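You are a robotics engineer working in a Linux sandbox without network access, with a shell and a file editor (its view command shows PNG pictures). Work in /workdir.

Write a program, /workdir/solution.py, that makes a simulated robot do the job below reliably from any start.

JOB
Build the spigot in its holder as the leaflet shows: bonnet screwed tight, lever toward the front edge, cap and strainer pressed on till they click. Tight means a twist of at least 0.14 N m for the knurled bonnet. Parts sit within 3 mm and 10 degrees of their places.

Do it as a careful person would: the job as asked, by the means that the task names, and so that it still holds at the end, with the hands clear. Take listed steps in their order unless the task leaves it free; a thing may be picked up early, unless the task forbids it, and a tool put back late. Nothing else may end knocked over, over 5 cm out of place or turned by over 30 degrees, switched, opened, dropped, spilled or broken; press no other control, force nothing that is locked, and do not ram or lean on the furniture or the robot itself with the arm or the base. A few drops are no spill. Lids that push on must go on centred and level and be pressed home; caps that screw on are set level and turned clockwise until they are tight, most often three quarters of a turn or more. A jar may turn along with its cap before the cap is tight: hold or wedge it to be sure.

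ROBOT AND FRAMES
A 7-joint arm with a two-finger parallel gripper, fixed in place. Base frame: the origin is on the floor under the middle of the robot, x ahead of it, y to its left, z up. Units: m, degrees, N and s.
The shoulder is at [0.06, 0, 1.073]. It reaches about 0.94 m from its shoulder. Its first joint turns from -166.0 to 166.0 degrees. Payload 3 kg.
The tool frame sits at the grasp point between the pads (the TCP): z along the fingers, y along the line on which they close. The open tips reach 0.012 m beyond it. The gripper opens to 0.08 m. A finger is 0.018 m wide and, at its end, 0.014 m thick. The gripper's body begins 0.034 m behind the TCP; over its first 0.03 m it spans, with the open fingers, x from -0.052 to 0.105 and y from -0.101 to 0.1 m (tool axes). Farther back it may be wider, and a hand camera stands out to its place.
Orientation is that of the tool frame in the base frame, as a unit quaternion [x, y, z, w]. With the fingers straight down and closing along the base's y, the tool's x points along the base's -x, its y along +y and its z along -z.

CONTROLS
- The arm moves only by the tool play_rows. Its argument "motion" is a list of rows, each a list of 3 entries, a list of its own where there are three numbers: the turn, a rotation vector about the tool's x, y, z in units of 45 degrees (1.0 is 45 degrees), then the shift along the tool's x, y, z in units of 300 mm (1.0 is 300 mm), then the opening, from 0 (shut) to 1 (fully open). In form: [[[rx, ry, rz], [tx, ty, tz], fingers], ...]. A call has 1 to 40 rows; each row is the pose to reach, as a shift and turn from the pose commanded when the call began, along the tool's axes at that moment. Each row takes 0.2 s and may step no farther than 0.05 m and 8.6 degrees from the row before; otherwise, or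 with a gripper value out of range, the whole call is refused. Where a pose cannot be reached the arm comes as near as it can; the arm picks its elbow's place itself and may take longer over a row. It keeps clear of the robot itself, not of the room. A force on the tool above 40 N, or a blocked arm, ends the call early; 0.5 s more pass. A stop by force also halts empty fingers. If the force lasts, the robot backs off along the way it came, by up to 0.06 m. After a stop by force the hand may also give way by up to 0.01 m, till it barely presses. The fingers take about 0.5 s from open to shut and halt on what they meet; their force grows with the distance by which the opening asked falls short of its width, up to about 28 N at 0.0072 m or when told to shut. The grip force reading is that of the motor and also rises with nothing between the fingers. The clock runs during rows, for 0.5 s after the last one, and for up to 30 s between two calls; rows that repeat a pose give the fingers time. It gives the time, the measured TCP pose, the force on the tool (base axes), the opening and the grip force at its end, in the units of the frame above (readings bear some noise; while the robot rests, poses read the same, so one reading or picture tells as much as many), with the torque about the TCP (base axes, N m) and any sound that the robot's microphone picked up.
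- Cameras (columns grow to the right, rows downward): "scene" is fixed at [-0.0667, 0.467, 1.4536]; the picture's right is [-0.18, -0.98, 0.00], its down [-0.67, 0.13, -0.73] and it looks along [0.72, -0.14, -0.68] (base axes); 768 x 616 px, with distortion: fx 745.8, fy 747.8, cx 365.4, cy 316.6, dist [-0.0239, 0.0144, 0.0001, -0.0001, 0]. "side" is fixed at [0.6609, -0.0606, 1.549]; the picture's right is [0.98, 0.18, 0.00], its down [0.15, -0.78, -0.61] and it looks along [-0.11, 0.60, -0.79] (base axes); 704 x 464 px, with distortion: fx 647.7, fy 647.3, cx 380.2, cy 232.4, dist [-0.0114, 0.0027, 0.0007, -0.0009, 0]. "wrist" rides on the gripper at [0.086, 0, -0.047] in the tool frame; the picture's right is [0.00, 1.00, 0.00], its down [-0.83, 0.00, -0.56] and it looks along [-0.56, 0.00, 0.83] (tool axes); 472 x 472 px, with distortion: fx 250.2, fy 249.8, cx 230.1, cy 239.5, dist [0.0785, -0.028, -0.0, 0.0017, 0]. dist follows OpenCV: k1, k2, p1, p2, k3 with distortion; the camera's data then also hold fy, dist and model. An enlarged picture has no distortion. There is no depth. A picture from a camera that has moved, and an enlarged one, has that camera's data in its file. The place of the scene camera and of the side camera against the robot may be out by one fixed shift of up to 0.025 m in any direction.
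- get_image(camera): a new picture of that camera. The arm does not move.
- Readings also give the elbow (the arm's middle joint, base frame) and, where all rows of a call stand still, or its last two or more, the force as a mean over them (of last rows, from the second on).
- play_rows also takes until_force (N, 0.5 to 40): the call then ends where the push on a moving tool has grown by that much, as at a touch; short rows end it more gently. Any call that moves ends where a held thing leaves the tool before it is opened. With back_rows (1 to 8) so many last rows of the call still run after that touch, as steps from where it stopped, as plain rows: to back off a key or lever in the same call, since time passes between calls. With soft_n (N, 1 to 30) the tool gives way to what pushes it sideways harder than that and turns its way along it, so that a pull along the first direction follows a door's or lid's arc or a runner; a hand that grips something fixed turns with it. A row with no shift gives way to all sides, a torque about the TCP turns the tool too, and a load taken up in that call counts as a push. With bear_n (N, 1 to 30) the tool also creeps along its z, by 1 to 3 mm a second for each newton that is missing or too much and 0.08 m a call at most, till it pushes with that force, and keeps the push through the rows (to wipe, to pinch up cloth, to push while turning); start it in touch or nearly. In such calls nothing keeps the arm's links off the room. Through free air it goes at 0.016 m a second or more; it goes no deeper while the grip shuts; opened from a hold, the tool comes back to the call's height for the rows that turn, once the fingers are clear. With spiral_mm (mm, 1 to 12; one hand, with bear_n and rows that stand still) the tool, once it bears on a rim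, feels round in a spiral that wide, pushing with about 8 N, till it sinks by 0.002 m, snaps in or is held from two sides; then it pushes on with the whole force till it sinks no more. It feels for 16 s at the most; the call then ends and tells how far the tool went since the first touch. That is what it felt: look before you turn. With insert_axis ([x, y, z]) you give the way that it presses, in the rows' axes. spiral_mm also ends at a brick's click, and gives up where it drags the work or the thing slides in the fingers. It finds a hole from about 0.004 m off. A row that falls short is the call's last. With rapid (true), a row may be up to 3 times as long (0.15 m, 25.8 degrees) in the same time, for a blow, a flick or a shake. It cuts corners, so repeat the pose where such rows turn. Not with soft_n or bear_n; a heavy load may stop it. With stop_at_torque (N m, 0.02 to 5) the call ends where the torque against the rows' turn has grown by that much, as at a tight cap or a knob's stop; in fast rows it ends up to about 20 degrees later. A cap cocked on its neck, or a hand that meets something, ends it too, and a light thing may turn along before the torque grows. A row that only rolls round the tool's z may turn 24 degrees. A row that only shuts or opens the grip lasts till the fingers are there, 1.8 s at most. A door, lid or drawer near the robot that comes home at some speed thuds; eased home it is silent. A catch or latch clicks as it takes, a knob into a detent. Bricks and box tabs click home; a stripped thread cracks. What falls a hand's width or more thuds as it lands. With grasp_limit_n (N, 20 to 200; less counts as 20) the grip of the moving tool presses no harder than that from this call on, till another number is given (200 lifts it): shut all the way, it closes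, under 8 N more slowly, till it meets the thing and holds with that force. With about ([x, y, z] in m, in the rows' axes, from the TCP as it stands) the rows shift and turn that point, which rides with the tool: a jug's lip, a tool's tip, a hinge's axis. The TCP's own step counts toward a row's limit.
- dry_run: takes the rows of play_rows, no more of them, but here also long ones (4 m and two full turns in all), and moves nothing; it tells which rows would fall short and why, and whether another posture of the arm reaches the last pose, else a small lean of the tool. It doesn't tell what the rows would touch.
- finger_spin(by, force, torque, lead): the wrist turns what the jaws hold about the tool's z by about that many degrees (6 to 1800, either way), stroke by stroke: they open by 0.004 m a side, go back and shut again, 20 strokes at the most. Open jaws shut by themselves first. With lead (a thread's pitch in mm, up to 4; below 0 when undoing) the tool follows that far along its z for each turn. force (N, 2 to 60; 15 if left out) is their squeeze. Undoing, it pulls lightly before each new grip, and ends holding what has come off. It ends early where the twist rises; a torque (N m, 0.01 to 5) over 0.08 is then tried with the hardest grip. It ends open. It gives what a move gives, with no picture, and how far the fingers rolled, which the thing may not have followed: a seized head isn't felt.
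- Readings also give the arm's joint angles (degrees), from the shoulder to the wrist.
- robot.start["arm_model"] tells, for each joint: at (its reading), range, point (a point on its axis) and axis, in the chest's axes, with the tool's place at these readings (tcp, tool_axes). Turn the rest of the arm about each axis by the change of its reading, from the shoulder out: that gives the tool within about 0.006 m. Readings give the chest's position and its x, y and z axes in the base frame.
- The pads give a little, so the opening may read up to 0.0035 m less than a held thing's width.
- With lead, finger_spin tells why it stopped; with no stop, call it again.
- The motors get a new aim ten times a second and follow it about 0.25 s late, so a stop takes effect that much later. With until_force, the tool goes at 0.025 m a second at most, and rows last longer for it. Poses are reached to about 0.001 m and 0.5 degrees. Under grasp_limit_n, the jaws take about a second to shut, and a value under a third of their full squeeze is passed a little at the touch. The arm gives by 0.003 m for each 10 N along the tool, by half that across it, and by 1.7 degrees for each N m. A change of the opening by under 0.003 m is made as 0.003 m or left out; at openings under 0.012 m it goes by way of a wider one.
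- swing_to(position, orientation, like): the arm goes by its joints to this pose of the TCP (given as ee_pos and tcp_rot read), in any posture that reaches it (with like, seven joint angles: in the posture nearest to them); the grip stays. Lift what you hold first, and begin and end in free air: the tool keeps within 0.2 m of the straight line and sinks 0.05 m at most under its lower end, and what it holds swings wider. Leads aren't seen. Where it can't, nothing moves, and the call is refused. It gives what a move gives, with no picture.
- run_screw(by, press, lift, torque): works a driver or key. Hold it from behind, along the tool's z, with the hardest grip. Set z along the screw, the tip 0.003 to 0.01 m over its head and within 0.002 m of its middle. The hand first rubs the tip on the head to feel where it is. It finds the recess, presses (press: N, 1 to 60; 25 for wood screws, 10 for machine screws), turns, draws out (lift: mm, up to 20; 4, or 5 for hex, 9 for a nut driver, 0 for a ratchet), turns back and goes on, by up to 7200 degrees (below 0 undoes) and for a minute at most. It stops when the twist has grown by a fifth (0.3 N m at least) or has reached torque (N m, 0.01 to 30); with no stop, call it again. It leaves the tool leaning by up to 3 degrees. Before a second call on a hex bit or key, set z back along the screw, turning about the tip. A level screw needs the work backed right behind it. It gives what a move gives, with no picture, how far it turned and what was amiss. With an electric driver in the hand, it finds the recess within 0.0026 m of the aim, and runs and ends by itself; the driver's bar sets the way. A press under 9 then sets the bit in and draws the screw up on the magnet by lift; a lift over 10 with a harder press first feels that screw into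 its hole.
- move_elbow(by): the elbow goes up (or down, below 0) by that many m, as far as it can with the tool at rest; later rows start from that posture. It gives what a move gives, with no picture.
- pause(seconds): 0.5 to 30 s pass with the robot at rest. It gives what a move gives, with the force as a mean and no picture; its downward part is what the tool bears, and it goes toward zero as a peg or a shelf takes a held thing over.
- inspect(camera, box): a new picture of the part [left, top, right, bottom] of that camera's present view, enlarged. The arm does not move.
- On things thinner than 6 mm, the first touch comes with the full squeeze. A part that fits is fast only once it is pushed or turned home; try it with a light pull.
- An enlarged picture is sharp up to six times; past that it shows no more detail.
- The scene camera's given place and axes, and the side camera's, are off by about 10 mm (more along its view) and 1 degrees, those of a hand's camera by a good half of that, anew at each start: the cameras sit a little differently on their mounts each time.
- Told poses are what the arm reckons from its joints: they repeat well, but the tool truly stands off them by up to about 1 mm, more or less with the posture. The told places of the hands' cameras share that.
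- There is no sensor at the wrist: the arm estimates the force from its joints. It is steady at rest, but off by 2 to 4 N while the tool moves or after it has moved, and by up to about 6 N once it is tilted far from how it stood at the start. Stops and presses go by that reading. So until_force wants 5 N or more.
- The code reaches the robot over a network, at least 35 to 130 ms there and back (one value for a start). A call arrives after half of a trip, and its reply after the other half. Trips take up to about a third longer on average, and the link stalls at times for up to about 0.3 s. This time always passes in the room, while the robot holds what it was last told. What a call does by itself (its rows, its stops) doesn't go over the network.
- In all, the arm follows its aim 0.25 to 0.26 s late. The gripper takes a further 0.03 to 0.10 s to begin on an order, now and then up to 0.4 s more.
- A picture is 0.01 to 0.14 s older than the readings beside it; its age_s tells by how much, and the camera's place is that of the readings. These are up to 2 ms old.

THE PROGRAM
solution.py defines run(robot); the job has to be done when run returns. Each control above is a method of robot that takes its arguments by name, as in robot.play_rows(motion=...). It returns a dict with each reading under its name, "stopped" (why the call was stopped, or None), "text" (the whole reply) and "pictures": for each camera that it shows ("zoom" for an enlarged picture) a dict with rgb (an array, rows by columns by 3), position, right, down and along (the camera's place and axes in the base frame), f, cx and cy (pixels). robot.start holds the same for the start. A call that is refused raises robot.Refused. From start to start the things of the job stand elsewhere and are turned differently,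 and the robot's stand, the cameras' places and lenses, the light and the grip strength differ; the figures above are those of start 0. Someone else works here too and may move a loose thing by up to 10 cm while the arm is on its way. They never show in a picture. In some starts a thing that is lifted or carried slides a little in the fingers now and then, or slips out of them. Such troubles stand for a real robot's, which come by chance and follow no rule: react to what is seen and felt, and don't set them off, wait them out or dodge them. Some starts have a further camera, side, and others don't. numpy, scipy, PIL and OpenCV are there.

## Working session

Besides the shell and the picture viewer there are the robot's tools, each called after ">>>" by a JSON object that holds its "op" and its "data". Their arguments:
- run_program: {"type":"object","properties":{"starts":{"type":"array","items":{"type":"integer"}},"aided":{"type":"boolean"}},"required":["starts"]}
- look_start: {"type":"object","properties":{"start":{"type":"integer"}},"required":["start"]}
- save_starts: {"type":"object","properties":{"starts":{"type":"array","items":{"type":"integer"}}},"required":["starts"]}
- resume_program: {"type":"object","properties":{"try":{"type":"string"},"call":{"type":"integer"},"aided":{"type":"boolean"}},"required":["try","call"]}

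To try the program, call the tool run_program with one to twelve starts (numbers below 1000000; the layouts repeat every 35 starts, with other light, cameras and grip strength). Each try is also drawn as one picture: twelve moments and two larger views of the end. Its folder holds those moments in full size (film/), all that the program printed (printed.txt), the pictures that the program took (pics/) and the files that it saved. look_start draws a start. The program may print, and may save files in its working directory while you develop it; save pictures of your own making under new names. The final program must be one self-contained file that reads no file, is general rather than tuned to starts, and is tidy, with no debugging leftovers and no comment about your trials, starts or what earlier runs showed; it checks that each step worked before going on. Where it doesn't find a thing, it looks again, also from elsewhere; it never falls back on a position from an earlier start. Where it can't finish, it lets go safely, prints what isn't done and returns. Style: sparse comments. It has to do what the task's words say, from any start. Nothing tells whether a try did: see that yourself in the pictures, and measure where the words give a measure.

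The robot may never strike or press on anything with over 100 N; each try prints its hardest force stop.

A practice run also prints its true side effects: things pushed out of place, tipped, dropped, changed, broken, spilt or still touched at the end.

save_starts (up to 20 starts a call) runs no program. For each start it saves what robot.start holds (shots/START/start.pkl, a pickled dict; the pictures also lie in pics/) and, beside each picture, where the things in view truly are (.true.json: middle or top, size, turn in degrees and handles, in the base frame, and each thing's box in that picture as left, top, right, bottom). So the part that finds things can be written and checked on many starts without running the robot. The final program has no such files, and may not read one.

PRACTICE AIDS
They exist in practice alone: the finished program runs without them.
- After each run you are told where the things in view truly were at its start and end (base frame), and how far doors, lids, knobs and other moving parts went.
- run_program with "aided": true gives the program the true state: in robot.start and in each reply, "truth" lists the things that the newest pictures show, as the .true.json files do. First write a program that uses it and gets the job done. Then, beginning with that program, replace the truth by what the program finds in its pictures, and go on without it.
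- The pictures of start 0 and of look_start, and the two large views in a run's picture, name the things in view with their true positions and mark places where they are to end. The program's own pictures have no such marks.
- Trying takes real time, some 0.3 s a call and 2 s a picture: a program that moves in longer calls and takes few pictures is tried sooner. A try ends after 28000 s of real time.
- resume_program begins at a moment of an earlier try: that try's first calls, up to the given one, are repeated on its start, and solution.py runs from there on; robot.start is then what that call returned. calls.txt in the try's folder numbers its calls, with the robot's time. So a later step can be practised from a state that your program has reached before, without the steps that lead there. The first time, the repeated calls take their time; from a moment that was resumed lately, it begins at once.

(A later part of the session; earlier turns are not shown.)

```bash
cd /workdir; cat src/e_arm.py src/f_find.py src/g_room.py
```

```text
# ---------------------------------------------------------------- the arm

DOWN = turn(Y, 180)
MOUNT = frame(np.transpose([Y, (-0.8267, 0, -0.5627), (-0.5627, 0, 0.8267)]), (85.7, 0, -46.6))


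def lean_of(T):
    """The turn about a level axis that takes a tool from upright to T."""
    return unit(np.cross(-Z, T[:3, 2])) * between(-Z, T[:3, 2])


class Joints:
    """The arm's geometry: which posture reaches a pose, and where its links are then."""

    def __init__(self, start):
        model = start["arm_model"]
        chest = frame(np.transpose(start["chest axes"]), 1000 * np.array(start["chest position"]))
        self.zero, self.range = np.array(model["at"]), np.array(model["range"])
        self.points = apply(chest, 1000 * np.array(model["point"]))
        self.axes = unit(np.array(model["axis"]) @ chest[:3, :3].T)
        self.tool = chest @ frame(np.transpose(model["tool_axes"]), 1000 * np.array(model["tcp"]))
        self.shoulder = self.points[0]

    def bearing(self, T):
        return heading(T[:3, 3] - 200 * T[:3, 2] - self.shoulder)

    def roll(self, T):
        """About what the last joint reads at a pose."""
        yaw = heading(-(turn(-lean_of(T)) @ T)[:3, 0])
        middle = self.range[6].mean()
        return wrap(self.bearing(T) - yaw - middle) + middle

    def forward(self, angles):
        R, t = np.tile(np.eye(3), (len(angles), 1, 1)), np.zeros((len(angles), 3))
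        points, axes = [], []
        for k in range(7):
            points.append(R @ self.points[k] + t)
            axes.append(R @ self.axes[k])
            step = Rotation.from_rotvec(axes[k] * (angles[:, [k]] - self.zero[k]), degrees=True).as_matrix()
            R, t = step @ R, np.einsum("nij,nj->ni", step, t - points[k]) + points[k]
        return R @ self.tool[:3, :3], R @ self.tool[:3, 3] + t, np.stack(points, 1), np.stack(axes, 1)

    def solve(self, poses):
        """For each pose: the room (degrees) left to the joints' limits, below 0 if out of reach, and the joints' places."""
        poses = np.array(poses)
        angles = np.array([(self.bearing(T), 45, 0, 85, 0, 55, self.roll(T)) for T in poses])
        limits = self.range.copy()
        limits[3, 0] = 32  # the elbow is straight here
        mobility = np.array([1, 1, 0.15, 1, 0.6, 1, 1])
        for k in range(24):
            R, p, points, axes = self.forward(angles)
            twist = Rotation.from_matrix(poses[:, :3, :3] @ R.transpose(0, 2, 1)).as_rotvec()
            error = np.c_[(poses[:, :3, 3] - p) / 300, twist]
            J = np.concatenate([np.cross(axes, p[:, None] - points) / 300, axes], 2) * mobility[:, None]
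            damped = J.transpose(0, 2, 1) @ J + (0.02 if k < 6 else 0.001) * np.eye(6)
            step = np.degrees(J @ np.linalg.solve(damped, error[..., None]))[..., 0] * mobility
            step /= np.maximum(1, abs(step).max(1, keepdims=True) / 20)
            angles = np.clip(angles + step, *limits.T)
        room = np.minimum(angles - limits[:, 0], limits[:, 1] - angles).min(1)
        return np.where(abs(error).max(1) < 0.002, room, -1), points

    def path(self, A, B, step=20.0):
        """Poses from A to B: straight, and rolling the way that the last joint can go."""
        yaw = wrap(self.bearing(B) - self.bearing(A)) - self.roll(B) + self.roll(A)
        first, last = lean_of(A), lean_of(B)
        way = B[:3, 3] - A[:3, 3]
        n = int(max(norm(way) / step, (abs(yaw) + norm(last - first)) / 8)) + 1
        upright = turn(-first) @ A
        return [frame((turn(first + k * (last - first)) @ turn(Z, k * yaw) @ upright)[:3, :3], A[:3, 3] + k * way)
                for k in np.arange(1, n + 1) / n]


class Arm:
    """Moves the tool and takes pictures. Poses are in the frame that the wrist camera's told place gives."""

    def __init__(self, robot):
        self.robot, self.joints = robot, Joints(robot.start)
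        self.bias, self.eye_error, self.clicked = np.zeros(3), np.eye(4), False
        self.read(robot.start)
        self.aim, self.asked = self.tool, 80.0

    def read(self, reply):
        self.reply = reply
        self.tool = frame(Rotation.from_quat(reply["tcp_rot"]).as_matrix(), 1000 * np.array(reply["ee_pos"]) + self.bias)
        self.force, self.opening = np.array(reply["wrist_force"]), 1000 * reply["opening"]
        self.clicked |= any(word in str(reply.get("heard")) for word in ("snap", "click"))
        return reply

    def rows(self, poses):
        steps = [inv(self.aim) @ T for T in poses]
        return [[(rotvec(D) / 45).tolist(), (D[:3, 3] / 300).tolist(), float(self.asked / 80)] for D in steps]

    def play(self, poses, loaded=False, **options):
        """One call. Returns why it stopped, or None. loaded: something may keep the tool from its aim."""
        reply = self.read(self.robot.play_rows(motion=self.rows(poses), **options))
        off = np.r_[poses[-1][:3, 3] - self.tool[:3, 3], rotvec(poses[-1] @ inv(self.tool))]
        slack = np.repeat([40, 10] if loaded else [0.6, 0.3], 3) * (not reply["stopped"])
        self.aim = nudge(self.tool, np.clip(off, -slack, slack), self.tool[:3, 3])
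        if reply["stopped"]: note("   stopped:", reply["stopped"], self.force)
        return reply["stopped"]

    def follow(self, poses, **options):
        for k in range(0, len(poses), 20):
            stopped = self.play(poses[k:k + 20] + poses[-1:] * (k + 20 >= len(poses)), **options)
            if stopped:
                return stopped

    def move(self, goal, step=20.0, **options):
        return self.follow(self.joints.path(self.aim, goal, step), **options)

    def settle(self, goal):
        """Goes to a pose close by as exactly as the arm can."""
        for _ in range(3):
            stopped = self.move(goal, 8)
            if stopped or abs(self.aim - goal)[:3, 3].max() < 0.1 and abs(rotvec(goal @ inv(self.aim))).max() < 0.1:
                return stopped

    def ease(self):
        """Takes back the push that the tool exerts."""
        if norm(self.aim[:3, 3] - self.tool[:3, 3]) > 0.8:
            self.move(self.tool)

    def push(self, end, way, force, beyond, until_click, off):
        """Pushes along way in small steps, till the force is reached or the tool is so far beyond the pose end.

        It begins off its line by the vector off, and takes what it bears on back to that line."""
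        # The arm yields less along the line from its shoulder, so a straight push is aimed a little aside.
        line = unit(self.tool[:3, 3] - self.joints.shoulder)
        give = way - 0.7 * line * (line @ way)
        aside, idle, lag = give / (give @ way) - way, self.force, 0.0
        for _ in range(40):
            gone = (self.tool - end)[:3, 3] @ way
            if gone > beyond or lag > 30 or (idle - self.force) @ way > force or until_click and self.clicked:
                break
            if self.play([shift(*(gone + lag + 2.5) * way + lag * aside + np.clip(1.5 - lag / 3, -0.3, 1) * off) @ end] * 2, loaded=True):
                break
            lag = (self.aim - self.tool)[:3, 3] @ way
            note("   push %.1f lag %.1f" % (gone, lag), self.force - idle, (self.tool - end)[:3, 3], self.clicked)

    def grip(self, opening):
        self.asked = np.clip(opening, 0, 80)
        self.play([self.aim] * 2)

    def spin(self, angle, torque, pitch):
        """Turns what stands between the fingers. True if the torque was reached."""
        reply = self.read(self.robot.finger_spin(by=angle, force=20, torque=torque, lead=pitch))
        self.aim, self.asked = self.tool, min(self.opening, 80)
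        note("   spin", reply["stopped"], reply.get("fingers rolled"), reply.get("strokes"), self.tool, reply["text"][-160:].replace("\n", "; "))
        return "torque" in reply["text"]

    def camera(self, tool):
        return tool @ MOUNT @ self.eye_error

    def picture(self, camera, box):
        picture = self.robot.inspect(camera=camera, box=[int(round(v)) for v in box])["pictures"]["zoom"]
        if camera != "wrist":
            return View(picture, told_pose(picture))
        tool = told_pose(picture) @ inv(MOUNT)
        change = tool[:3, 3] - self.tool[:3, 3]
        self.bias, self.tool, self.aim = self.bias + change, tool, shift(*change) @ self.aim
        view = View(picture, self.camera(tool))
        view.tool = tool
        return view

    def look(self, point, size, camera="wrist"):
        """An enlarged picture of about size mm round a point."""
        lens = self.robot.start["pictures"][camera]
        p = apply(inv(self.camera(self.tool) if camera == "wrist" else told_pose(lens)), point)
        ray, depth = p[:2] / max(p[2], 1), max(p[2], 1)
        square = min(ray @ ray, 1.5)
        at = (lens["cx"], lens["cy"]) + lens["f"] * ray * (1 + lens["dist"][0] * square + lens["dist"][1] * square ** 2)
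        limit = np.array(lens["rgb"].shape[1::-1]) - 1
        half = limit / 2 * np.clip(lens["f"] * size / depth / limit.min(), 0.17, 1)
        at = np.clip(at, half, limit - half)
        return self.picture(camera, np.r_[at - half, at + half])


# ---------------------------------------------------------------- finding things

RING = np.array([turn(Z, a)[:3, 0] for a in range(0, 360, 20)])


def tints(view):
    """Redness against blue and against green for each pixel, as logs of ratios, and the log of brightness."""
    r, g, b = np.log(cv2.GaussianBlur(view.rgb.astype(np.float32), (0, 0), 1.0) + 6).transpose(2, 0, 1)
    return r - b, r - g, (r + g + b) / 3


def shares(view, mask, points):
    """For each row of points, the share that falls on a mask."""
    at = view.project(points)
    u, v = np.clip(np.rint(at).astype(int), 0, view.size - 1).transpose(2, 0, 1)
    return (mask[v, u] & view.inside(at)).mean(1)


def peaks(places, score, least, apart, count):
    """The places with the highest scores, keeping apart."""
    score, found = score.copy(), []
    while len(found) < count and score.max(initial=0) > least:
        found.append(places[score.argmax()])
        score[norm(places - found[-1], axis=1) < apart] = 0
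    return found


def covered(view, things, margin):
    """Which pixels show one of things, a list of (shape, pose), or lie within margin of it."""
    mask = np.zeros(view.rgb.shape[:2], np.uint8)
    for shape, T in things:
        for corners in shape.hulls:
            at = np.clip(view.project(apply(T, corners)), -3e4, 3e4)
            cv2.fillConvexPoly(mask, cv2.convexHull(at.astype(np.int32)), 1)
    return cv2.dilate(mask, np.ones((2 * margin + 1,) * 2, np.uint8)) > 0


def holder_spots(view, shoulder):
    """Places in reach where something of the holder's colour and size stands on the bench, the likeliest first."""
    places = np.r_[shoulder[:2], TABLE] + grid((900, 900, 0), 8)
    places = places[(norm(places - shoulder, axis=1) < 950) & view.inside(view.project(places))]
    warmth, redness, light = tints(view)
    brown = (warmth > 0.25) & (redness > 0.17) & (light < np.percentile(light, 90) - 0.45)
    score = shares(view, brown, places[:, None] + np.vstack([22 * RING + 8 * Z, 22 * RING + 45 * Z, 36 * RING + 8 * Z]))
    score *= shares(view, warmth < 0.05, places[:, None] + np.vstack([95 * RING, 125 * RING]))
    return peaks(places, score, 0.15, 70, 3)


def arrow_first(view, holder):
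    """The holder's pose, or its half turn: the one that has the blue arrow where the picture shows it."""
    weights = np.array([(2, 1, 1), (1, 2, 1), (1, 1, 2), (4 / 3,) * 3]) / 4
    warmth = tints(view)[0]
    return min((holder, holder @ turn(Z, 180)), key=lambda T: sample(warmth, view.project(apply(T, weights @ ARROW))).mean())


def bench_tints(view, holder):
    at = view.project(apply(holder, grid((250, 150, 0), 10)))
    at = at[view.inside(at)]
    return np.array([np.median(sample(tint, at) if len(at) else tint) for tint in tints(view)])


def against_bench(view, holder):
    """The tints of a view less those of the bench round the holder."""
    return np.array(tints(view)) - bench_tints(view, holder)[:, None, None]


def find_leaflet(view, holder):
    """Where the bench's colour gives way to the leaflet's behind the holder: (pose, score)."""
    warmth = against_bench(view, holder)[0]
    poses = np.array([holder @ shift(y=y) @ turn(Z, a) for y in range(100, 340, 4) for a in range(-30, 31, 2)])
    face, front = (np.array([(x, y, z) for x in range(-140, 141, 20) for y, z in row])
                   for row in ([(4, 5), (9, 12)], [(-6, 0), (-16, 0)]))
    face, front = (points @ poses[:, :3, :3].transpose(0, 2, 1) + poses[:, None, :3, 3] for points in (face, front))
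    score = shares(view, warmth > 0.22, face) * shares(view, warmth < 0.22, front)
    return poses[score.argmax()], score.max()


def find_bottles(view, holder):
    """Places where a light, round cap stands over a dark shoulder, as seen from above."""
    warmth, _, light = against_bench(view, holder)
    centre = view.on_level(view.centre, holder[2, 3])
    offsets = grid((220, 220, 0), 2)
    places = (centre + offsets)[:, None]
    score = sweep(SHAPES["bottle"], shift(*centre), [view], offsets, 3.5)
    score *= shares(view, light > 0, places + np.vstack([4 * RING[::3], 10 * RING[::2]]) + 145 * Z)
    score *= shares(view, (warmth > 0.3) & (light < -0.15), places + 18 * RING + 80 * Z)
    return peaks(places[:, 0], score, 0.3, 50, 6)


def part_spots(view, holder, known, least):
    """Places on the bench with edges that none of the known things explains, the likeliest first."""
    u, v = np.rint(view.edge_at).astype(int).T
    edges = np.zeros(view.rgb.shape[:2], np.float32)
    edges[v, u] = np.minimum(view.edge_strength, 0.5)
    explained = covered(view, known, 3)
    places = apply(holder, grid((380, 280, 0), 5) + 14 * Z)
    places = places[view.inside(view.project(places))]
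    density = sample(cv2.GaussianBlur(edges * ~explained, (0, 0), 7), view.project(places))
    bench = shares(view, (abs(against_bench(view, holder)[0]) < 0.25) | explained, places[:, None] + np.vstack([45 * RING, 70 * RING]))
    return peaks(places, np.minimum(density, 0.03 + density / 5) * bench ** 2, least, 28, 30)


def calibrate(sightings, pads, holder):
    """The wrist camera's error on its mount and the holder's pose that suit all that the camera saw.

    sightings of the holder and pads, those of the open fingers, are lists of (view, pose)."""
    terms = []
    for name, seen in ("holder", sightings), ("pads", pads):
        shape = SHAPES[name]
        for view, T in seen:
            stiffness = pull(view, T, *visible(shape, T, view), apply(T, shape.middle), 0.25)[0]
            weight = np.linalg.cholesky(inv(inv(stiffness + 1e-3 * np.eye(6)) + 0.005 * np.eye(6))).T
            terms.append((shape.middle, view.tool, inv(view.pose) @ T, weight, name == "pads"))

    def poses(v):
        return shift(*v[:3]) @ turn(v[3:6]), shift(v[6], v[7], TABLE + v[8]) @ turn(v[9:]) @ turn(Z, heading(holder[:3, 0]))

    def residuals(v):
        error, H = poses(v)
        out = [v[:3] / 6, v[3:6] / 0.6, v[8:11] / (0.7, 0.1, 0.1)]
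        for middle, tool, relative, weight, own in terms:
            T, expected = tool @ MOUNT @ error @ relative, tool if own else H
            out.append(weight @ np.r_[apply(T, middle) - apply(expected, middle), rotvec(T @ inv(expected))])
        return np.concatenate(out)

    fit = least_squares(residuals, np.r_[np.zeros(6), holder[:2, 3], np.zeros(4)], loss="soft_l1", f_scale=2)
    return *poses(fit.x), fit.fun[9:].std()


# ---------------------------------------------------------------- keeping clear

HAND = hand_shape().skin(10)
FINGERS = finger_shape(20).skin(3.5)


def shape_of(name):
    return SHAPES[name.split()[0]]


@cache
def skin_of(name):
    return SHAPES[name].skin(4)


class Room:
    """What stands where, and how near the robot comes to it."""

    def __init__(self, joints):
        self.joints, self.level, self.poses = joints, TABLE, {}

    def clearance(self, points, radius=0.0, ignore=()):
        """The least gap between balls round points and the room, up to 30 mm."""
        least = 30 if "bench" in ignore else min(30, points[:, 2].min() - radius - self.level)
        for name, T in self.poses.items():
            shape = shape_of(name)
            near = norm(points - apply(T, shape.middle), axis=1) < shape.radius + radius + max(least, 0)
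            if name not in ignore and near.any():
                least = min(least, shape.distance(apply(inv(T), points[near])).min() - radius)
        return least

    def gap(self, poses, opening, load=None, ignore=(), enough=0.5):
        """The least gap between the room and the robot with its load, which is points in the tool's frame.

        With an opening of None the fingers don't count. Once the gap is below enough, it isn't worked out further."""
        poses, least = np.array(poses), 30
        fingers = None if opening is None else FINGERS + np.sign(FINGERS) * Y * (opening - 20) / 2
        for points, radius in (HAND, 3), (fingers, 0), (load, 0):
            if points is not None:
                placed = points @ poses[:, :3, :3].transpose(0, 2, 1) + poses[:, None, :3, 3]
                least = min(least, self.clearance(placed.reshape(-1, 3), radius, ignore))
            if least < enough:
                return least
        slack, joints = self.joints.solve(poses)
        elbow, wrist, flange = joints[:, 3], joints[:, 4], poses[:, :3, 3] - 207 * poses[:, :3, 2]
        links = np.vstack([wrist + k * (elbow - wrist) for k in (0, 0.15, 0.3, 0.45, 0.6)] + [(wrist + flange) / 2])
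        return min(least, self.clearance(links, 68, ignore)) if slack.min() > 3 else -np.inf

    def route(self, A, B, opening, load=None):
        """The lowest way from A to B that goes up, across and down with room to spare, or None."""
        need = max(min(self.gap([A, B], opening, load, enough=-3), 8) - 1.5, -3)
        for height in min(A[2, 3], B[2, 3]) + np.array([0, 15, 30, 50, 70, 90, 120, 160, 210, 280]):
            up, over = (shift(z=max(height - T[2, 3], 0)) @ T for T in (A, B))
            across = [up] + self.joints.path(up, over, 15)
            upright = self.joints.path(A, up, 15) + self.joints.path(over, B, 15)
            if self.gap(across, opening, load, enough=12) > 12 and self.gap(upright, opening, load, enough=need) > need:
                legs = [self.joints.path(a, b, 30) for a, b in ((A, up), (up, over), (over, B)) if not np.allclose(a, b)]
                return [T for leg in legs for T in leg + leg[-1:]][:-1] or [B]
        return None
```

```bash
cd /workdir; cat src/h_plan.py
```

```text
# ---------------------------------------------------------------- grasps

class Grip(NamedTuple):
    """A place where a part can be pinched: how wide it is there, where along its y, and from which sides."""
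    width: float
    y: float = 0.0
    turns: tuple = tuple(range(0, 360, 15))


class Part(NamedTuple):
    """Where a part goes and how it is held. It goes in along its own -z."""
    base: str               # what it goes into or onto
    seat: np.ndarray        # its pose in the base's frame
    period: int             # the turn about its z that leaves it alike; 0 for any
    mouth: float            # it meets the base this far from its seat,
    caught: float           # can't fall off from here on
    drop: float             # and is let go here
    grips: list
    floor: float = -99.0    # the fingers keep above this height on it
    pads: float = -99.0     # and their middle above this one
    force: float = 8.0      # the push with which it is put in


class Press(NamedTuple):
    """How the fingertips push a part home."""
    top: float              # the height on it that they bear on
    opening: float
    force: float
    aside: float = 0.0      # the tool's offset from its axis
    leaves: float = 0.0     # how far from its seat the fingers meet the base


class Hold(NamedTuple):
    lying: np.ndarray       # the part's pose, or one that looks alike
    grasp: np.ndarray       # the tool's pose in that frame
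    width: float
    across: bool = True     # the whole part is between the fingers, not only its wall


PARTS = dict(
    body=Part("holder", shift(z=FLOOR), 360, 22, 5, 0, [Grip(34.1, 0, (0, 15, 30, 150, 165, 180, 195, 210, 330, 345))], 23.2),
    liner=Part("body", shift(z=4), 90, 32, 28.8, 17.5, [Grip(26.0)], 16, force=13),
    core=Part("liner", np.eye(4), 180, 32, 14, 0, [Grip(10.0)], 34.2),
    seal=Part("core", shift(z=32.4), 0, 36, 29, 22, [Grip(25.7)], -5),
    bonnet=Part("body", shift(z=27.5), 0, 43, 7.8, 6, [Grip(42.0)], 7.5),
    lever=Part("core", shift(z=44.6), 360, 22, 7, 0,
               [Grip(19.9, 0, (90, 270)), Grip(12, -23, (90, 270)), Grip(61.9, -21.1, (0, 180)), Grip(12, -40, (90, 270))], 1.6),
    cap=Part("core", shift(z=57.0), 0, 10, 4.5, 1.5, [Grip(17.0)], 2),
    gasket=Part("body", SHANK @ shift(z=30.1), 0, 35, 27, 20, [Grip(31.8)], pads=0),
    strainer=Part("body", SHANK @ shift(z=47), 0, 16, 7, 0, [Grip(23.0)], pads=13, force=13))
PRESSES = dict(
    liner=[Press(30, 13, 26, leaves=1.5), Press(30, 16, 26, aside=18)],
    seal=[Press(2.35, 13, 24)], cap=[Press(14.9, 0, 28)], gasket=[Press(3.05, 21, 10)], strainer=[Press(40, 0, 28)])
CLICKING = "cap", "strainer"
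ON_SHANK = "gasket", "strainer"

SIDE, OVER = turn(Y, 90), turn(X, 180)
RESTING = {name: [shift(z=-apply(T, SHAPES[name].corners)[:, 2].min()) @ T for T in ways] for name, ways in dict(
    body=[np.eye(4), turn(X, 90), turn(X, -90), OVER], liner=[np.eye(4), SIDE, OVER], core=[np.eye(4), SIDE],
    seal=[np.eye(4)], bonnet=[np.eye(4), SIDE, OVER], lever=[np.eye(4), SIDE, inv(SIDE)], cap=[np.eye(4), SIDE, OVER],
    gasket=[np.eye(4), SIDE], strainer=[SIDE, np.eye(4), OVER]).items()}
ON_REST = dict(seal=[shift(0, 56, 14.85)], gasket=[shift(z=21.85) @ SIDE],
               strainer=[shift(0, -56, 18.2) @ turn(Z, a) @ shift(x=-16) @ turn(Y, 93.4) for a in (0, 180)])

TILTS = [k * a for a in (10, 20, 28, 34, 40, 45, 52, 60, 70, 80, 90, 100, 110, 120, 135, 150, 165) for k in (1, -1)] + [0, 180]
OFF_CENTRE = [(0, 0), (0, -2), (0, -3.5), (0, -5), (4.5, 0), (-4.5, 0), (4.5, -2.5), (-4.5, -2.5)]
YAWS = [turn(Z, a) for a in range(0, 360, 20)]
PAD = 3.3       # the pads' middle lies this far beyond the TCP
PLAY = 8.0      # the fingers open this much wider than a part
HOVER = 5.0     # a part waits this far from the mouth of its base
BACK = shift(z=-45)


@cache
def touch(floor, azimuth, tilt, pads=-99.0):
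    """The tool's pose, in a part's frame, with the pads astride its z and the fingers' lowest corner at floor."""
    reach = 8.7 * abs(np.cos(np.radians(tilt))) + 9 * abs(np.sin(np.radians(tilt)))
    return turn(Z, azimuth) @ shift(z=max(floor + reach, pads)) @ DOWN @ turn(Y, tilt) @ shift(z=-PAD)


def poke(top, azimuth, tilt):
    """The tool's pose, in a part's frame, with the fingertips, or their leading corners, on its z at top."""
    return turn(Z, azimuth) @ shift(z=top) @ DOWN @ turn(Y, tilt) @ shift(x=9 * np.sign(tilt), z=-12)


def cheapest(costs, extra):
    """The index with the least costs[k] + extra(k), or None. extra is slow and never below 0."""
    best, least = None, np.inf
    for k in np.argsort(costs):
        if costs[k] >= least:
            break
        cost = costs[k] + extra(k)
        if cost < least:
            best, least = k, cost
    return best


def drops(part):
    """Where a part may be let go, each with a cost."""
    return [(part.drop + k * (part.caught - part.drop), 4 * k) for k in (0, 0.25, 0.5)]


class Planner:
    """Chooses how to hold a part, so that the hand has room both where it lies and where it goes."""

    def __init__(self, room):
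        self.room = room

    def costs(self, poses):
        """How awkward each tool pose is for the arm."""
        poses = np.reshape(poses, (-1, 4, 4))
        lean, cost = np.degrees(np.arccos(np.clip(-poses[:, 2, 2], -1, 1))), np.full(len(poses), np.inf)
        fair = np.flatnonzero((lean < 63) & (abs(poses[:, 2, 1]) < 0.72))
        if len(fair):
            slack = self.room.joints.solve(poses[fair])[0]
            roll = np.array([self.room.joints.roll(T) for T in poses[fair]])
            cost[fair] = (lean[fair] / 20) ** 1.5 + ((roll + 40) / 110) ** 2 + np.maximum(25 - slack, 0) / 7
            cost[fair[slack < 5]] = np.inf
        return cost

    def pick_cost(self, name, tool, width):
        """The cost of taking a part from the bench, or of leaving it there."""
        way = [tool @ shift(z=-d) for d in (0, 12, 25, 45)]
        if self.room.gap(way, width + PLAY) < 0.7 or self.room.gap([tool, shift(z=20) @ tool], width - 2, ignore=(name,)) < 0.7:
            return np.inf
        return max(8 - self.room.gap(way, width + PLAY, ignore=(name, "bench", "rest")), 0) / 2

    def place_cost(self, name, tool, width, axis):
        """The cost of bringing a part along axis toward its seat, where the tool has that pose, and where to let go."""
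        part = PARTS[name]
        for drop, cost in drops(part):
            way = [shift(*d * axis) @ tool for d in np.linspace(drop, part.mouth + HOVER, 5)]
            away = [way[0] @ shift(z=-d) for d in (0, 10, 25, 45)]
            if self.room.gap(way, width, ignore=(name,)) > 0.5 and self.room.gap(away, width + PLAY, ignore=(name,)) > 0.5:
                sightline = apply(way[0], np.linspace(1, 0.6, 6)[:, None] * MOUNT[:3, 3])
                tight = max(8 - self.room.gap(way, None, ignore=(name,)), 0) + max(14 - self.room.clearance(sightline, ignore=(name,)), 0)
                return cost + tight / 3, drop
        return np.inf, None

    def holds(self, name, lying, tool):
        """All the ways to hold a part that the arm can reach, and their costs from where the tool is."""
        part = PARTS[name]
        alike = [lying, lying @ OVER] if name in RINGS else [lying]
        ways = [(Hold(T, shift(y=grip.y) @ touch(part.floor, a, t, part.pads), grip.width), 1.5 * rank)
                for T in alike for rank, grip in enumerate(part.grips) for a in grip.turns for t in TILTS]
        if name == "gasket":
            ways = [(hold, 7) for hold, _ in ways]
            ways += [(Hold(T, turn(Z, a) @ F @ shift(x, 9) @ turn(X, 90), 6.1, False), 0)
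                     for T in alike for F in (np.eye(4), OVER) for a in range(0, 360, 15) for x in (-18.6, 18.6)]
        costs = self.costs([hold.lying @ hold.grasp for hold, _ in ways])
        for (hold, rank), cost in zip(ways, costs):
            if cost < np.inf:
                elsewhere = np.trace((hold.lying @ hold.grasp)[:3, :3].T @ tool[:3, :3]) < 2.93
                yield hold, cost + rank + 0.6 * elsewhere

    def choose(self, name, lying, tool, ends, end_cost):
        """The best hold on a part for taking it to any of the poses ends(hold) at end_cost(pose, tool, width), or None."""
        holds, options = list(self.holds(name, lying, tool)), {}
        pairs = [(k, T) for k, (hold, _) in enumerate(holds) for T in ends(hold)]
        if not pairs:
            return None
        keys = [((T @ holds[k][0].grasp).round(2) + 0.0).tobytes() for k, T in pairs]
        tools = {key: T @ holds[k][0].grasp for key, (k, T) in zip(keys, pairs)}
        places = dict(zip(tools, self.costs(list(tools.values()))))
        costs = np.array([holds[k][1] + places[key] for key, (k, _) in zip(keys, pairs)])

        def moved(i):
            hold, (x, z) = holds[pairs[i // len(OFF_CENTRE)][0]][0], OFF_CENTRE[i % len(OFF_CENTRE)]
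            return hold._replace(grasp=hold.grasp @ shift(x * hold.across, 0, z))

        def extra(i):
            (k, T), way, hold = pairs[i // len(OFF_CENTRE)], i % len(OFF_CENTRE), moved(i)
            if (k, way) not in options:
                options[k, way] = self.pick_cost(name, hold.lying @ hold.grasp, hold.width)
            key = keys[i // len(OFF_CENTRE)], way
            if options[k, way] < np.inf and key not in options:
                options[key] = end_cost(T, T @ hold.grasp, hold.width)
            return options[k, way] + options.get(key, 0)

        best = cheapest((costs[:, None] + abs(np.array(OFF_CENTRE)).sum(1) / 3).ravel(), extra)
        return None if best is None else moved(best)

    def plan(self, name, lying, seat, tool):
        """The hold by which a part goes straight to its seat, or None."""
        seats = [seat @ turn(Z, a) for a in range(0, 360, PARTS[name].period or 15)]
        return self.choose(name, lying, tool, lambda hold: seats, lambda T, end, width: self.place_cost(name, end, width, seat[:3, 2])[0])

    def deliver(self, name, seat, held, width):
        """For a part that is held so: the best of the poses alike to seat and where to let go, or None."""
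        seats = [seat @ turn(Z, a) for a in range(0, 360, PARTS[name].period or 5)]
        place = cache(lambda k: self.place_cost(name, seats[k] @ inv(held), width, seat[:3, 2]))
        best = cheapest(self.costs([T @ inv(held) for T in seats]), lambda k: place(k)[0])
        return None if best is None else (seats[best], place(best)[1])

    def free_spots(self, name):
        """Places on the bench with room all round."""
        room = self.room
        places = apply(room.poses["holder"], grid((160, 120, 0), 20) - 25 * Y)
        others = [shape_of(other).distance(apply(inv(T), places + 5 * Z)) for other, T in room.poses.items() if other != name]
        reach = norm((places - room.joints.shoulder)[:, :2], axis=1)
        score = np.minimum(np.min(others, 0), 80) - np.maximum(abs(reach - 560) - 90, 0) / 3
        score[norm(places - room.poses["holder"][:3, 3], axis=1) < 110] -= 40
        return peaks(places, score + 100, 0, 60, 2)

    def rests(self, name, grasp, spots):
        """The poses in which a part that is held so can be left on one of the spots."""
        ways = [RESTING[name][0]] + [RESTING[name][0] @ OVER] * (name in RINGS)
        if name not in ("body", "lever", "seal"):
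            ways.append(max((RESTING[name][1] @ turn(Z, a) for a in range(0, 360, 15)), key=lambda P: -(P @ grasp)[2, 2] - abs((P @ grasp)[2, 1])))
        ways = [turn(Z, -heading((T @ grasp)[:3, 1])) @ T for T in ways if (T @ grasp)[2, 2] < -0.45]
        return [shift(*spot) @ R @ T for spot in spots for R in YAWS for T in ways]

    def rest_cost(self, name, T, tool, width):
        way = [tool @ shift(z=-d) for d in (0, 12, 25, 45)] + [shift(z=25) @ tool]
        if self.room.gap(way, width + PLAY, ignore=(name,)) < 0.5:
            return np.inf
        return max(15 - self.room.gap(way, width + PLAY, ignore=(name, "bench")), 0) / 2 + 8 * (abs(abs(T[2, 2]) - abs(RESTING[name][0][2, 2])) > 0.5)

    def plan_aside(self, name, lying, tool):
        """The hold by which a part is moved to a free spot, or None."""
        spots = self.free_spots(name)
        return self.choose(name, lying, tool, lambda hold: self.rests(name, hold.grasp, spots), partial(self.rest_cost, name))

    def leave(self, name, held, width):
        """Where a part that is held so can be set down and from what height it has to fall there, or None."""
        rests = self.rests(name, inv(held), self.free_spots(name))
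        for height in (0, 5, 10, 16):
            tools = [shift(z=height) @ T @ inv(held) for T in rests]
            best = cheapest(self.costs(tools), lambda k: self.rest_cost(name, rests[k], tools[k], width))
            if best is not None:
                return rests[best], height
        return None

    def plan_shift(self, name, lying, goal, tool):
        """The hold by which a part on the holder is eased to a pose close by, or None."""
        def cost(T, end, width):
            return 0 if self.room.gap([end, end @ shift(z=-20), end @ BACK], width + PLAY, ignore=(name,)) > 0.7 else np.inf

        return self.choose(name, lying, tool, lambda hold: [goal], cost)

    def pressing(self, name, press, seat, short):
        """The tool's pose when it has pushed a part, now short of its seat, as far as that press goes, or None."""
        tools = [seat @ poke(press.top + press.leaves, a, t) @ shift(y=press.aside) for a in range(0, 360, 15) for t in TILTS if abs(t) <= 90]
        ignore = (name, PARTS[name].base) if press.aside else (name,)

        def extra(k):
            way = [shift(*d * seat[:3, 2]) @ tools[k] for d in np.linspace(1.5, short + 4, 3)]
            gap = self.room.gap(way + [way[-1] @ BACK, way[-1] @ shift(z=-20)], press.opening, ignore=ignore)
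            return np.inf if gap < 0.5 else max(1.5 - gap, 0) * 2 + max(10 - self.room.gap(way, None, ignore=ignore), 0) / 2

        best = cheapest(self.costs(tools), extra)
        return None if best is None else tools[best]


def hemmed_in(room, tool):
    """The parts that would be out of the hand's way to their seats by the time that their turn comes."""
    future = Room(room.joints)
    future.level, future.poses = room.level, dict(room.poses)
    for name, part in PARTS.items():
        seat = future.poses[part.base] @ part.seat
        if name in future.poses and Planner(future).plan(name, future.poses[name], seat, tool) is None:
            yield name
        future.poses[name] = seat
```

```bash
cd /workdir; cat src/i_bench.py
```

```text
# ---------------------------------------------------------------- looking about

class Unfinished(Exception):
    """The job can't go on."""


    """A step went wrong and is worth another try."""


FOUND = 0.45    # the share of a thing's edges that a picture must show
ALIKE = 0.6     # and the share of its face that must have its colour
COLOURS = dict(seal=(1.5, 1.1), cap=(0.1, -0.3), gasket=(-0.45, -0.25), grey=(0.15, 0.07), wood=(1.3, 0.6))


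class Bench:
    """Looks the bench over and keeps track of what is where."""

    def __init__(self, robot):
        self.arm = Arm(robot)
        self.room = Room(self.arm.joints)
        self.poses = self.room.poses
        self.built, self.doubts, self.fallen, self.last_seen = [], [], set(), {}
        self.holding, self.held = None, None

    def aimed(self, point, distance, roll, tilt):
        """The tool pose whose camera looks at a point from a distance, with the last joint near roll."""
        T = turn(Z, heading(point - self.arm.joints.shoulder) - roll) @ DOWN @ turn(Y, tilt)
        camera = T @ MOUNT
        return shift(*(point - distance * camera[:3, 2] - camera[:3, 3])) @ T

    def go(self, goal):
        """Travels to a pose. False if there is no clear way or the arm doesn't get there."""
        arm = self.arm
        load = apply(self.held, skin_of(self.holding)) if self.holding else None
        way = self.room.route(arm.aim, goal, max(arm.opening, arm.asked), load)
        if way is None: note("   no route", arm.aim, goal)
        if way is None or arm.follow(way):
            return False
        return norm(arm.tool[:3, 3] - goal[:3, 3]) < 4 and norm(rotvec(goal @ inv(arm.tool))) < 2

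    def overlook(self, point, tilts=(34, 42, 50, 58, 66), rolls=(-160, -130)):
        """A wide picture of the bench round a point, from above all that stands there; None if out of reach."""
        arm = self.arm
        goals = [self.aimed(point, 405 / np.cos(np.radians(tilt - 34)), roll, tilt) for tilt in tilts for roll in rolls]
        for goal, slack in zip(goals, arm.joints.solve(goals)[0]):
            if slack > 12:
                arm.asked = 80
                if not ("leaflet" in self.poses and self.go(goal)):
                    rise = shift(z=max(TABLE + 310 - arm.aim[2, 3], 0)) @ arm.aim
                    arm.follow(arm.joints.path(arm.aim, rise, 40))
                    arm.follow(arm.joints.path(arm.aim, goal, 40))
                return arm.look(point, 2000)
        return None

    def others(self, name):
        things = [(shape_of(other), T) for other, T in self.poses.items() if other != name]
        if self.holding not in (None, name):
            things.append((SHAPES[self.holding], self.arm.tool @ self.held))
        return things

    def sight(self, name, T, size=None):
        """A close picture of a thing, which knows what may hide parts of it."""
        shape = shape_of(name)
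        middle = apply(T, shape.middle)
        view = self.arm.look(middle, size or min(2 * shape.radius + 14, 190))
        view.screens = [(finger_shape(self.arm.opening), view.tool, 0.3)]
        view.screens += [(other, P, -0.1) for other, P in self.others(name)
                         if norm(apply(P, other.middle) - middle) < other.radius + shape.radius + 40]
        note("   sight", name, view, [(shape, T)])
        return view

    def likeness(self, name, T, view, least=0.1):
        """How much of a part's near side has the part's colour in a view; 0 if less than the share least is in sight."""
        shape, points = SHAPES[name], apply(T, skin_of(name))
        facing = shape.distance(apply(inv(T), points - unit(view.eye - points))) < -0.4
        near = points[facing & ~hidden(points, view.eye, [(shape, T, -0.3)])]
        seen = near[view.inside(view.project(near)) & ~hidden(near, view.eye, view.screens)]
        tint = np.transpose([sample(channel, view.project(seen)) for channel in tints(view)[:2]]) - self.bench[:2]
        colours = np.array(list(COLOURS))[norm(tint[:, None] - list(COLOURS.values()), axis=2).argmin(1)]
        return np.mean(colours == (name if name in COLOURS else "grey")) if len(seen) > least * len(near) else 0

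    def vantage_points(self):
        """Where the holder seems to be in the fixed cameras' pictures, and then all round the robot."""
        shoulder = self.arm.joints.shoulder
        for camera, picture in self.arm.robot.start["pictures"].items():
            if camera != "wrist":
                yield from holder_spots(View(picture, told_pose(picture)), shoulder)[:2]
        for bearing in (0, 45, 90, -45, -90):
            yield apply(turn(Z, bearing), 600 * X) + (shoulder[0], shoulder[1], TABLE)

    def find_holder(self):
        for point in self.vantage_points():
            overview = self.overlook(point, (58, 66))
            for spot in holder_spots(overview, self.arm.joints.shoulder)[:2] if overview else ():
                view = self.sight("holder", shift(*spot), 190)
                guesses = [shift(*spot) @ turn(Z, yaw) for yaw in range(0, 180, 10)]
                T, score = search(SHAPES["holder"], guesses, [view], (30, 30, 0), 3, (30, 30, 10, 1, 1, 20))
                note("holder", T, score)
                if score > 0.55:
                    self.poses["holder"] = arrow_first(view, T)
                    self.sightings, self.pads, self.leaflet_score = [(view, self.poses["holder"])], [], 0.3
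                    self.learn_camera()
                    overview.pose = self.arm.camera(overview.tool)
                    self.bench = bench_tints(overview, self.poses["holder"])
                    note("bench", self.bench * 10)
                    return self.note_leaflet(overview)
        raise Unfinished("the holder was not found")

    def learn_camera(self):
        """Works out how the wrist camera sits on its mount from the open fingers and the views of the holder so far."""
        arm = self.arm
        if not self.pads:
            views = [arm.look(apply(arm.tool, (5, y, -4)), 52) for y in (-50, 50)]
            T, score = search(SHAPES["pads"], [arm.tool], views, (15, 15, 15), 1.5, (10, 10, 10, 1, 1, 1))
            self.pads = [(view, T) for view in views] * bool(score > 0.6)
        arm.eye_error, self.poses["holder"], misfit = calibrate(self.sightings, self.pads, self.poses["holder"])
        self.room.level = self.poses["holder"][2, 3]
        note("calibration", len(self.sightings), len(self.pads), arm.eye_error, self.poses["holder"], misfit)
        return misfit

    def circle(self, point, count):
        """Takes the camera round a point, and yields at so many places."""
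        for roll, tilt, distance in (-150, 5, 190), (-60, 5, 180), (40, 5, 190), (-100, 10, 220), (0, 10, 230), (-150, 25, 200), (-20, 34, 260):
            goal, self.arm.asked = self.aimed(point, distance, roll, tilt), 80
            if count and self.room.gap([goal], 80) > 15 and self.go(goal):
                count -= 1
                yield

    def circle_holder(self):
        """Close views of the holder from several sides make that exact."""
        for _ in self.circle(apply(self.poses["holder"], SHAPES["holder"].middle), 6):
            view = self.sight("holder", self.poses["holder"], 135)
            T, score = search(SHAPES["holder"], [self.poses["holder"]], [view], (6, 6, 4), 2, (10, 10, 10, 2, 2, 2), keep=2)
            if score > FOUND:
                self.sightings.append((view, T))
                if self.learn_camera() < 2.5 and len(self.sightings) > 3:
                    return
        raise Unfinished("the wrist camera could not be matched to the holder")

    def note_leaflet(self, overview):
        T, score = find_leaflet(overview, self.poses["holder"])
        if score > self.leaflet_score:
            self.poses["leaflet"], self.leaflet_score = T, score

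    def note_bottles(self, overview):
        for place in find_bottles(overview, self.poses["holder"]):
            known = [name for name, T in self.poses.items() if "bottle" in name and norm(T[:3, 3] - place) < 30]
            self.poses[known[0] if known else f"bottle {place.round()}"] = shift(*place)

    def find_rest(self, overview):
        """The rest, and whichever of its parts are still wanted and lie on it."""
        shape, centre = SHAPES["rest"], overview.on_level(overview.centre, self.room.level)
        slack, before = (10, 10, 0.3, 0, 0, 10), self.poses.get("rest")
        T = before
        if T is None or refine(shape, T, [overview], slack, (3, 1.5))[1] < FOUND:
            T = search(shape, [shift(*centre) @ turn(Z, a) for a in range(0, 180, 6)], [overview], (300, 300, 0), 5, slack)[0]
        view = self.sight("rest", T)
        view.screens = view.screens[:1]
        T, score = search(shape, [T], [view], (6, 6, 0), 2, slack)
        note("rest", T, score)
        if score < 0.55 or norm(T[:3, 3] - self.poses["holder"][:3, 3]) > 330:
            return
        redness = tints(view)[1]
        self.poses["rest"] = T = max((T, T @ turn(Z, 180)), key=lambda P: P[:3, 0] @ before[:3, 0] if before is not None else
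                                     sample(redness, view.project(apply(P, 9.5 * RING + (0, 56, 17.2)))).mean())
        for name, places in ON_REST.items():
            if name not in self.built and (name not in self.poses or before is None or abs(T - before).max() > 3):
                view = self.sight(name, T @ places[0], 85)
                P, score = search(SHAPES[name], [T @ P for P in places], [view], (15, 15, 0), 1.5, (5, 5, 0.7, 3, 3, 3))
                note(name, "on rest", inv(T) @ P, score, view, [(SHAPES[name], P)])
                if score > FOUND and self.likeness(name, P, view, 0.4) > ALIKE:
                    self.poses[name] = P

    def fits(self, view, spot, names, extent):
        """For each way in which one of the named parts can lie, its best fit round a spot: (score, name, pose)."""
        foot = shift(spot[0], spot[1], self.room.level)
        for name in names:
            shape = SHAPES[name]
            for T in RESTING[name][:None if name in self.fallen else 1]:
                T = shift(*-apply(T, shape.middle) * (1, 1, 0)) @ T
                round_from_above = abs(T[2, 2]) > 0.9 and name not in ("body", "lever")
                yaws = range(0, PARTS[name].period or 1, 15) if round_from_above else range(0, 360, 10)
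                T, score = search(shape, [foot @ turn(Z, a) @ T for a in yaws], [view], (extent, extent, 0), 2, (10, 10, 0.7, 1, 1, 15))
                if score > 0.35 and self.room.clearance(apply(T, skin_of(name)), ignore=("bench",)) > -3 and self.likeness(name, T, view, 0.5) > ALIKE:
                    yield score, name, T

    def identify(self, spot, names):
        """Takes a close picture of a spot, and a second of what shows there, and notes which of the named parts it is."""
        for extent in (36, 16):
            view = self.sight("body", shift(spot[0], spot[1], self.room.level - 10), 150)
            score, name, T = max(self.fits(view, spot, names, extent), key=lambda fit: fit[0], default=(0, None, None))
            note("spot", inv(self.poses["holder"]) @ shift(*spot), name, score, view, [(SHAPES[name], T)] if name else [])
            if not name:
                return
            spot = apply(T, SHAPES[name].middle)
            if score > 0.72:
                break
        if score > FOUND:
            self.poses[name] = T

    def survey(self, near=None):
        """Looks the bench over till every part is found: first round near, if that is given, or else on both sides."""
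        points = apply(self.poses["holder"], [(140, -50, 0), (-200, -10, 0), (0, -140, 0), (0, 90, 0), (220, 40, 0)])
        stations = [(point, (-160, -130)) for point in points] + [(point, (-20, -60)) for point in points[:3]]
        if near is not None:
            stations.insert(0, (np.r_[near[:2], self.room.level], (-160, -130)))
        for k, (point, rolls) in enumerate(stations):
            overview, tried = self.overlook(point, rolls=rolls), []
            if not overview:
                continue
            self.note_leaflet(overview)
            self.note_bottles(overview)
            if any(name not in self.poses for name in ON_REST):
                self.find_rest(overview)
            while (missing := [name for name in PARTS if name not in self.poses]) and len(tried) < 9 + k:
                known = self.others(None) + [(finger_shape(80), overview.tool)]
                spots = [spot for spot in part_spots(overview, self.poses["holder"], known, 0.012 if k == 0 else 0.004)
                         if all(norm(spot - other) > 22 for other in tried)]
                if not spots:
                    break
                tried.append(spots[0])
                self.identify(spots[0], missing)
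            if not missing and (near is not None or k > 0):
                return
            if k > 1:
                self.fallen.update(missing)
        note("survey failed", missing)
```

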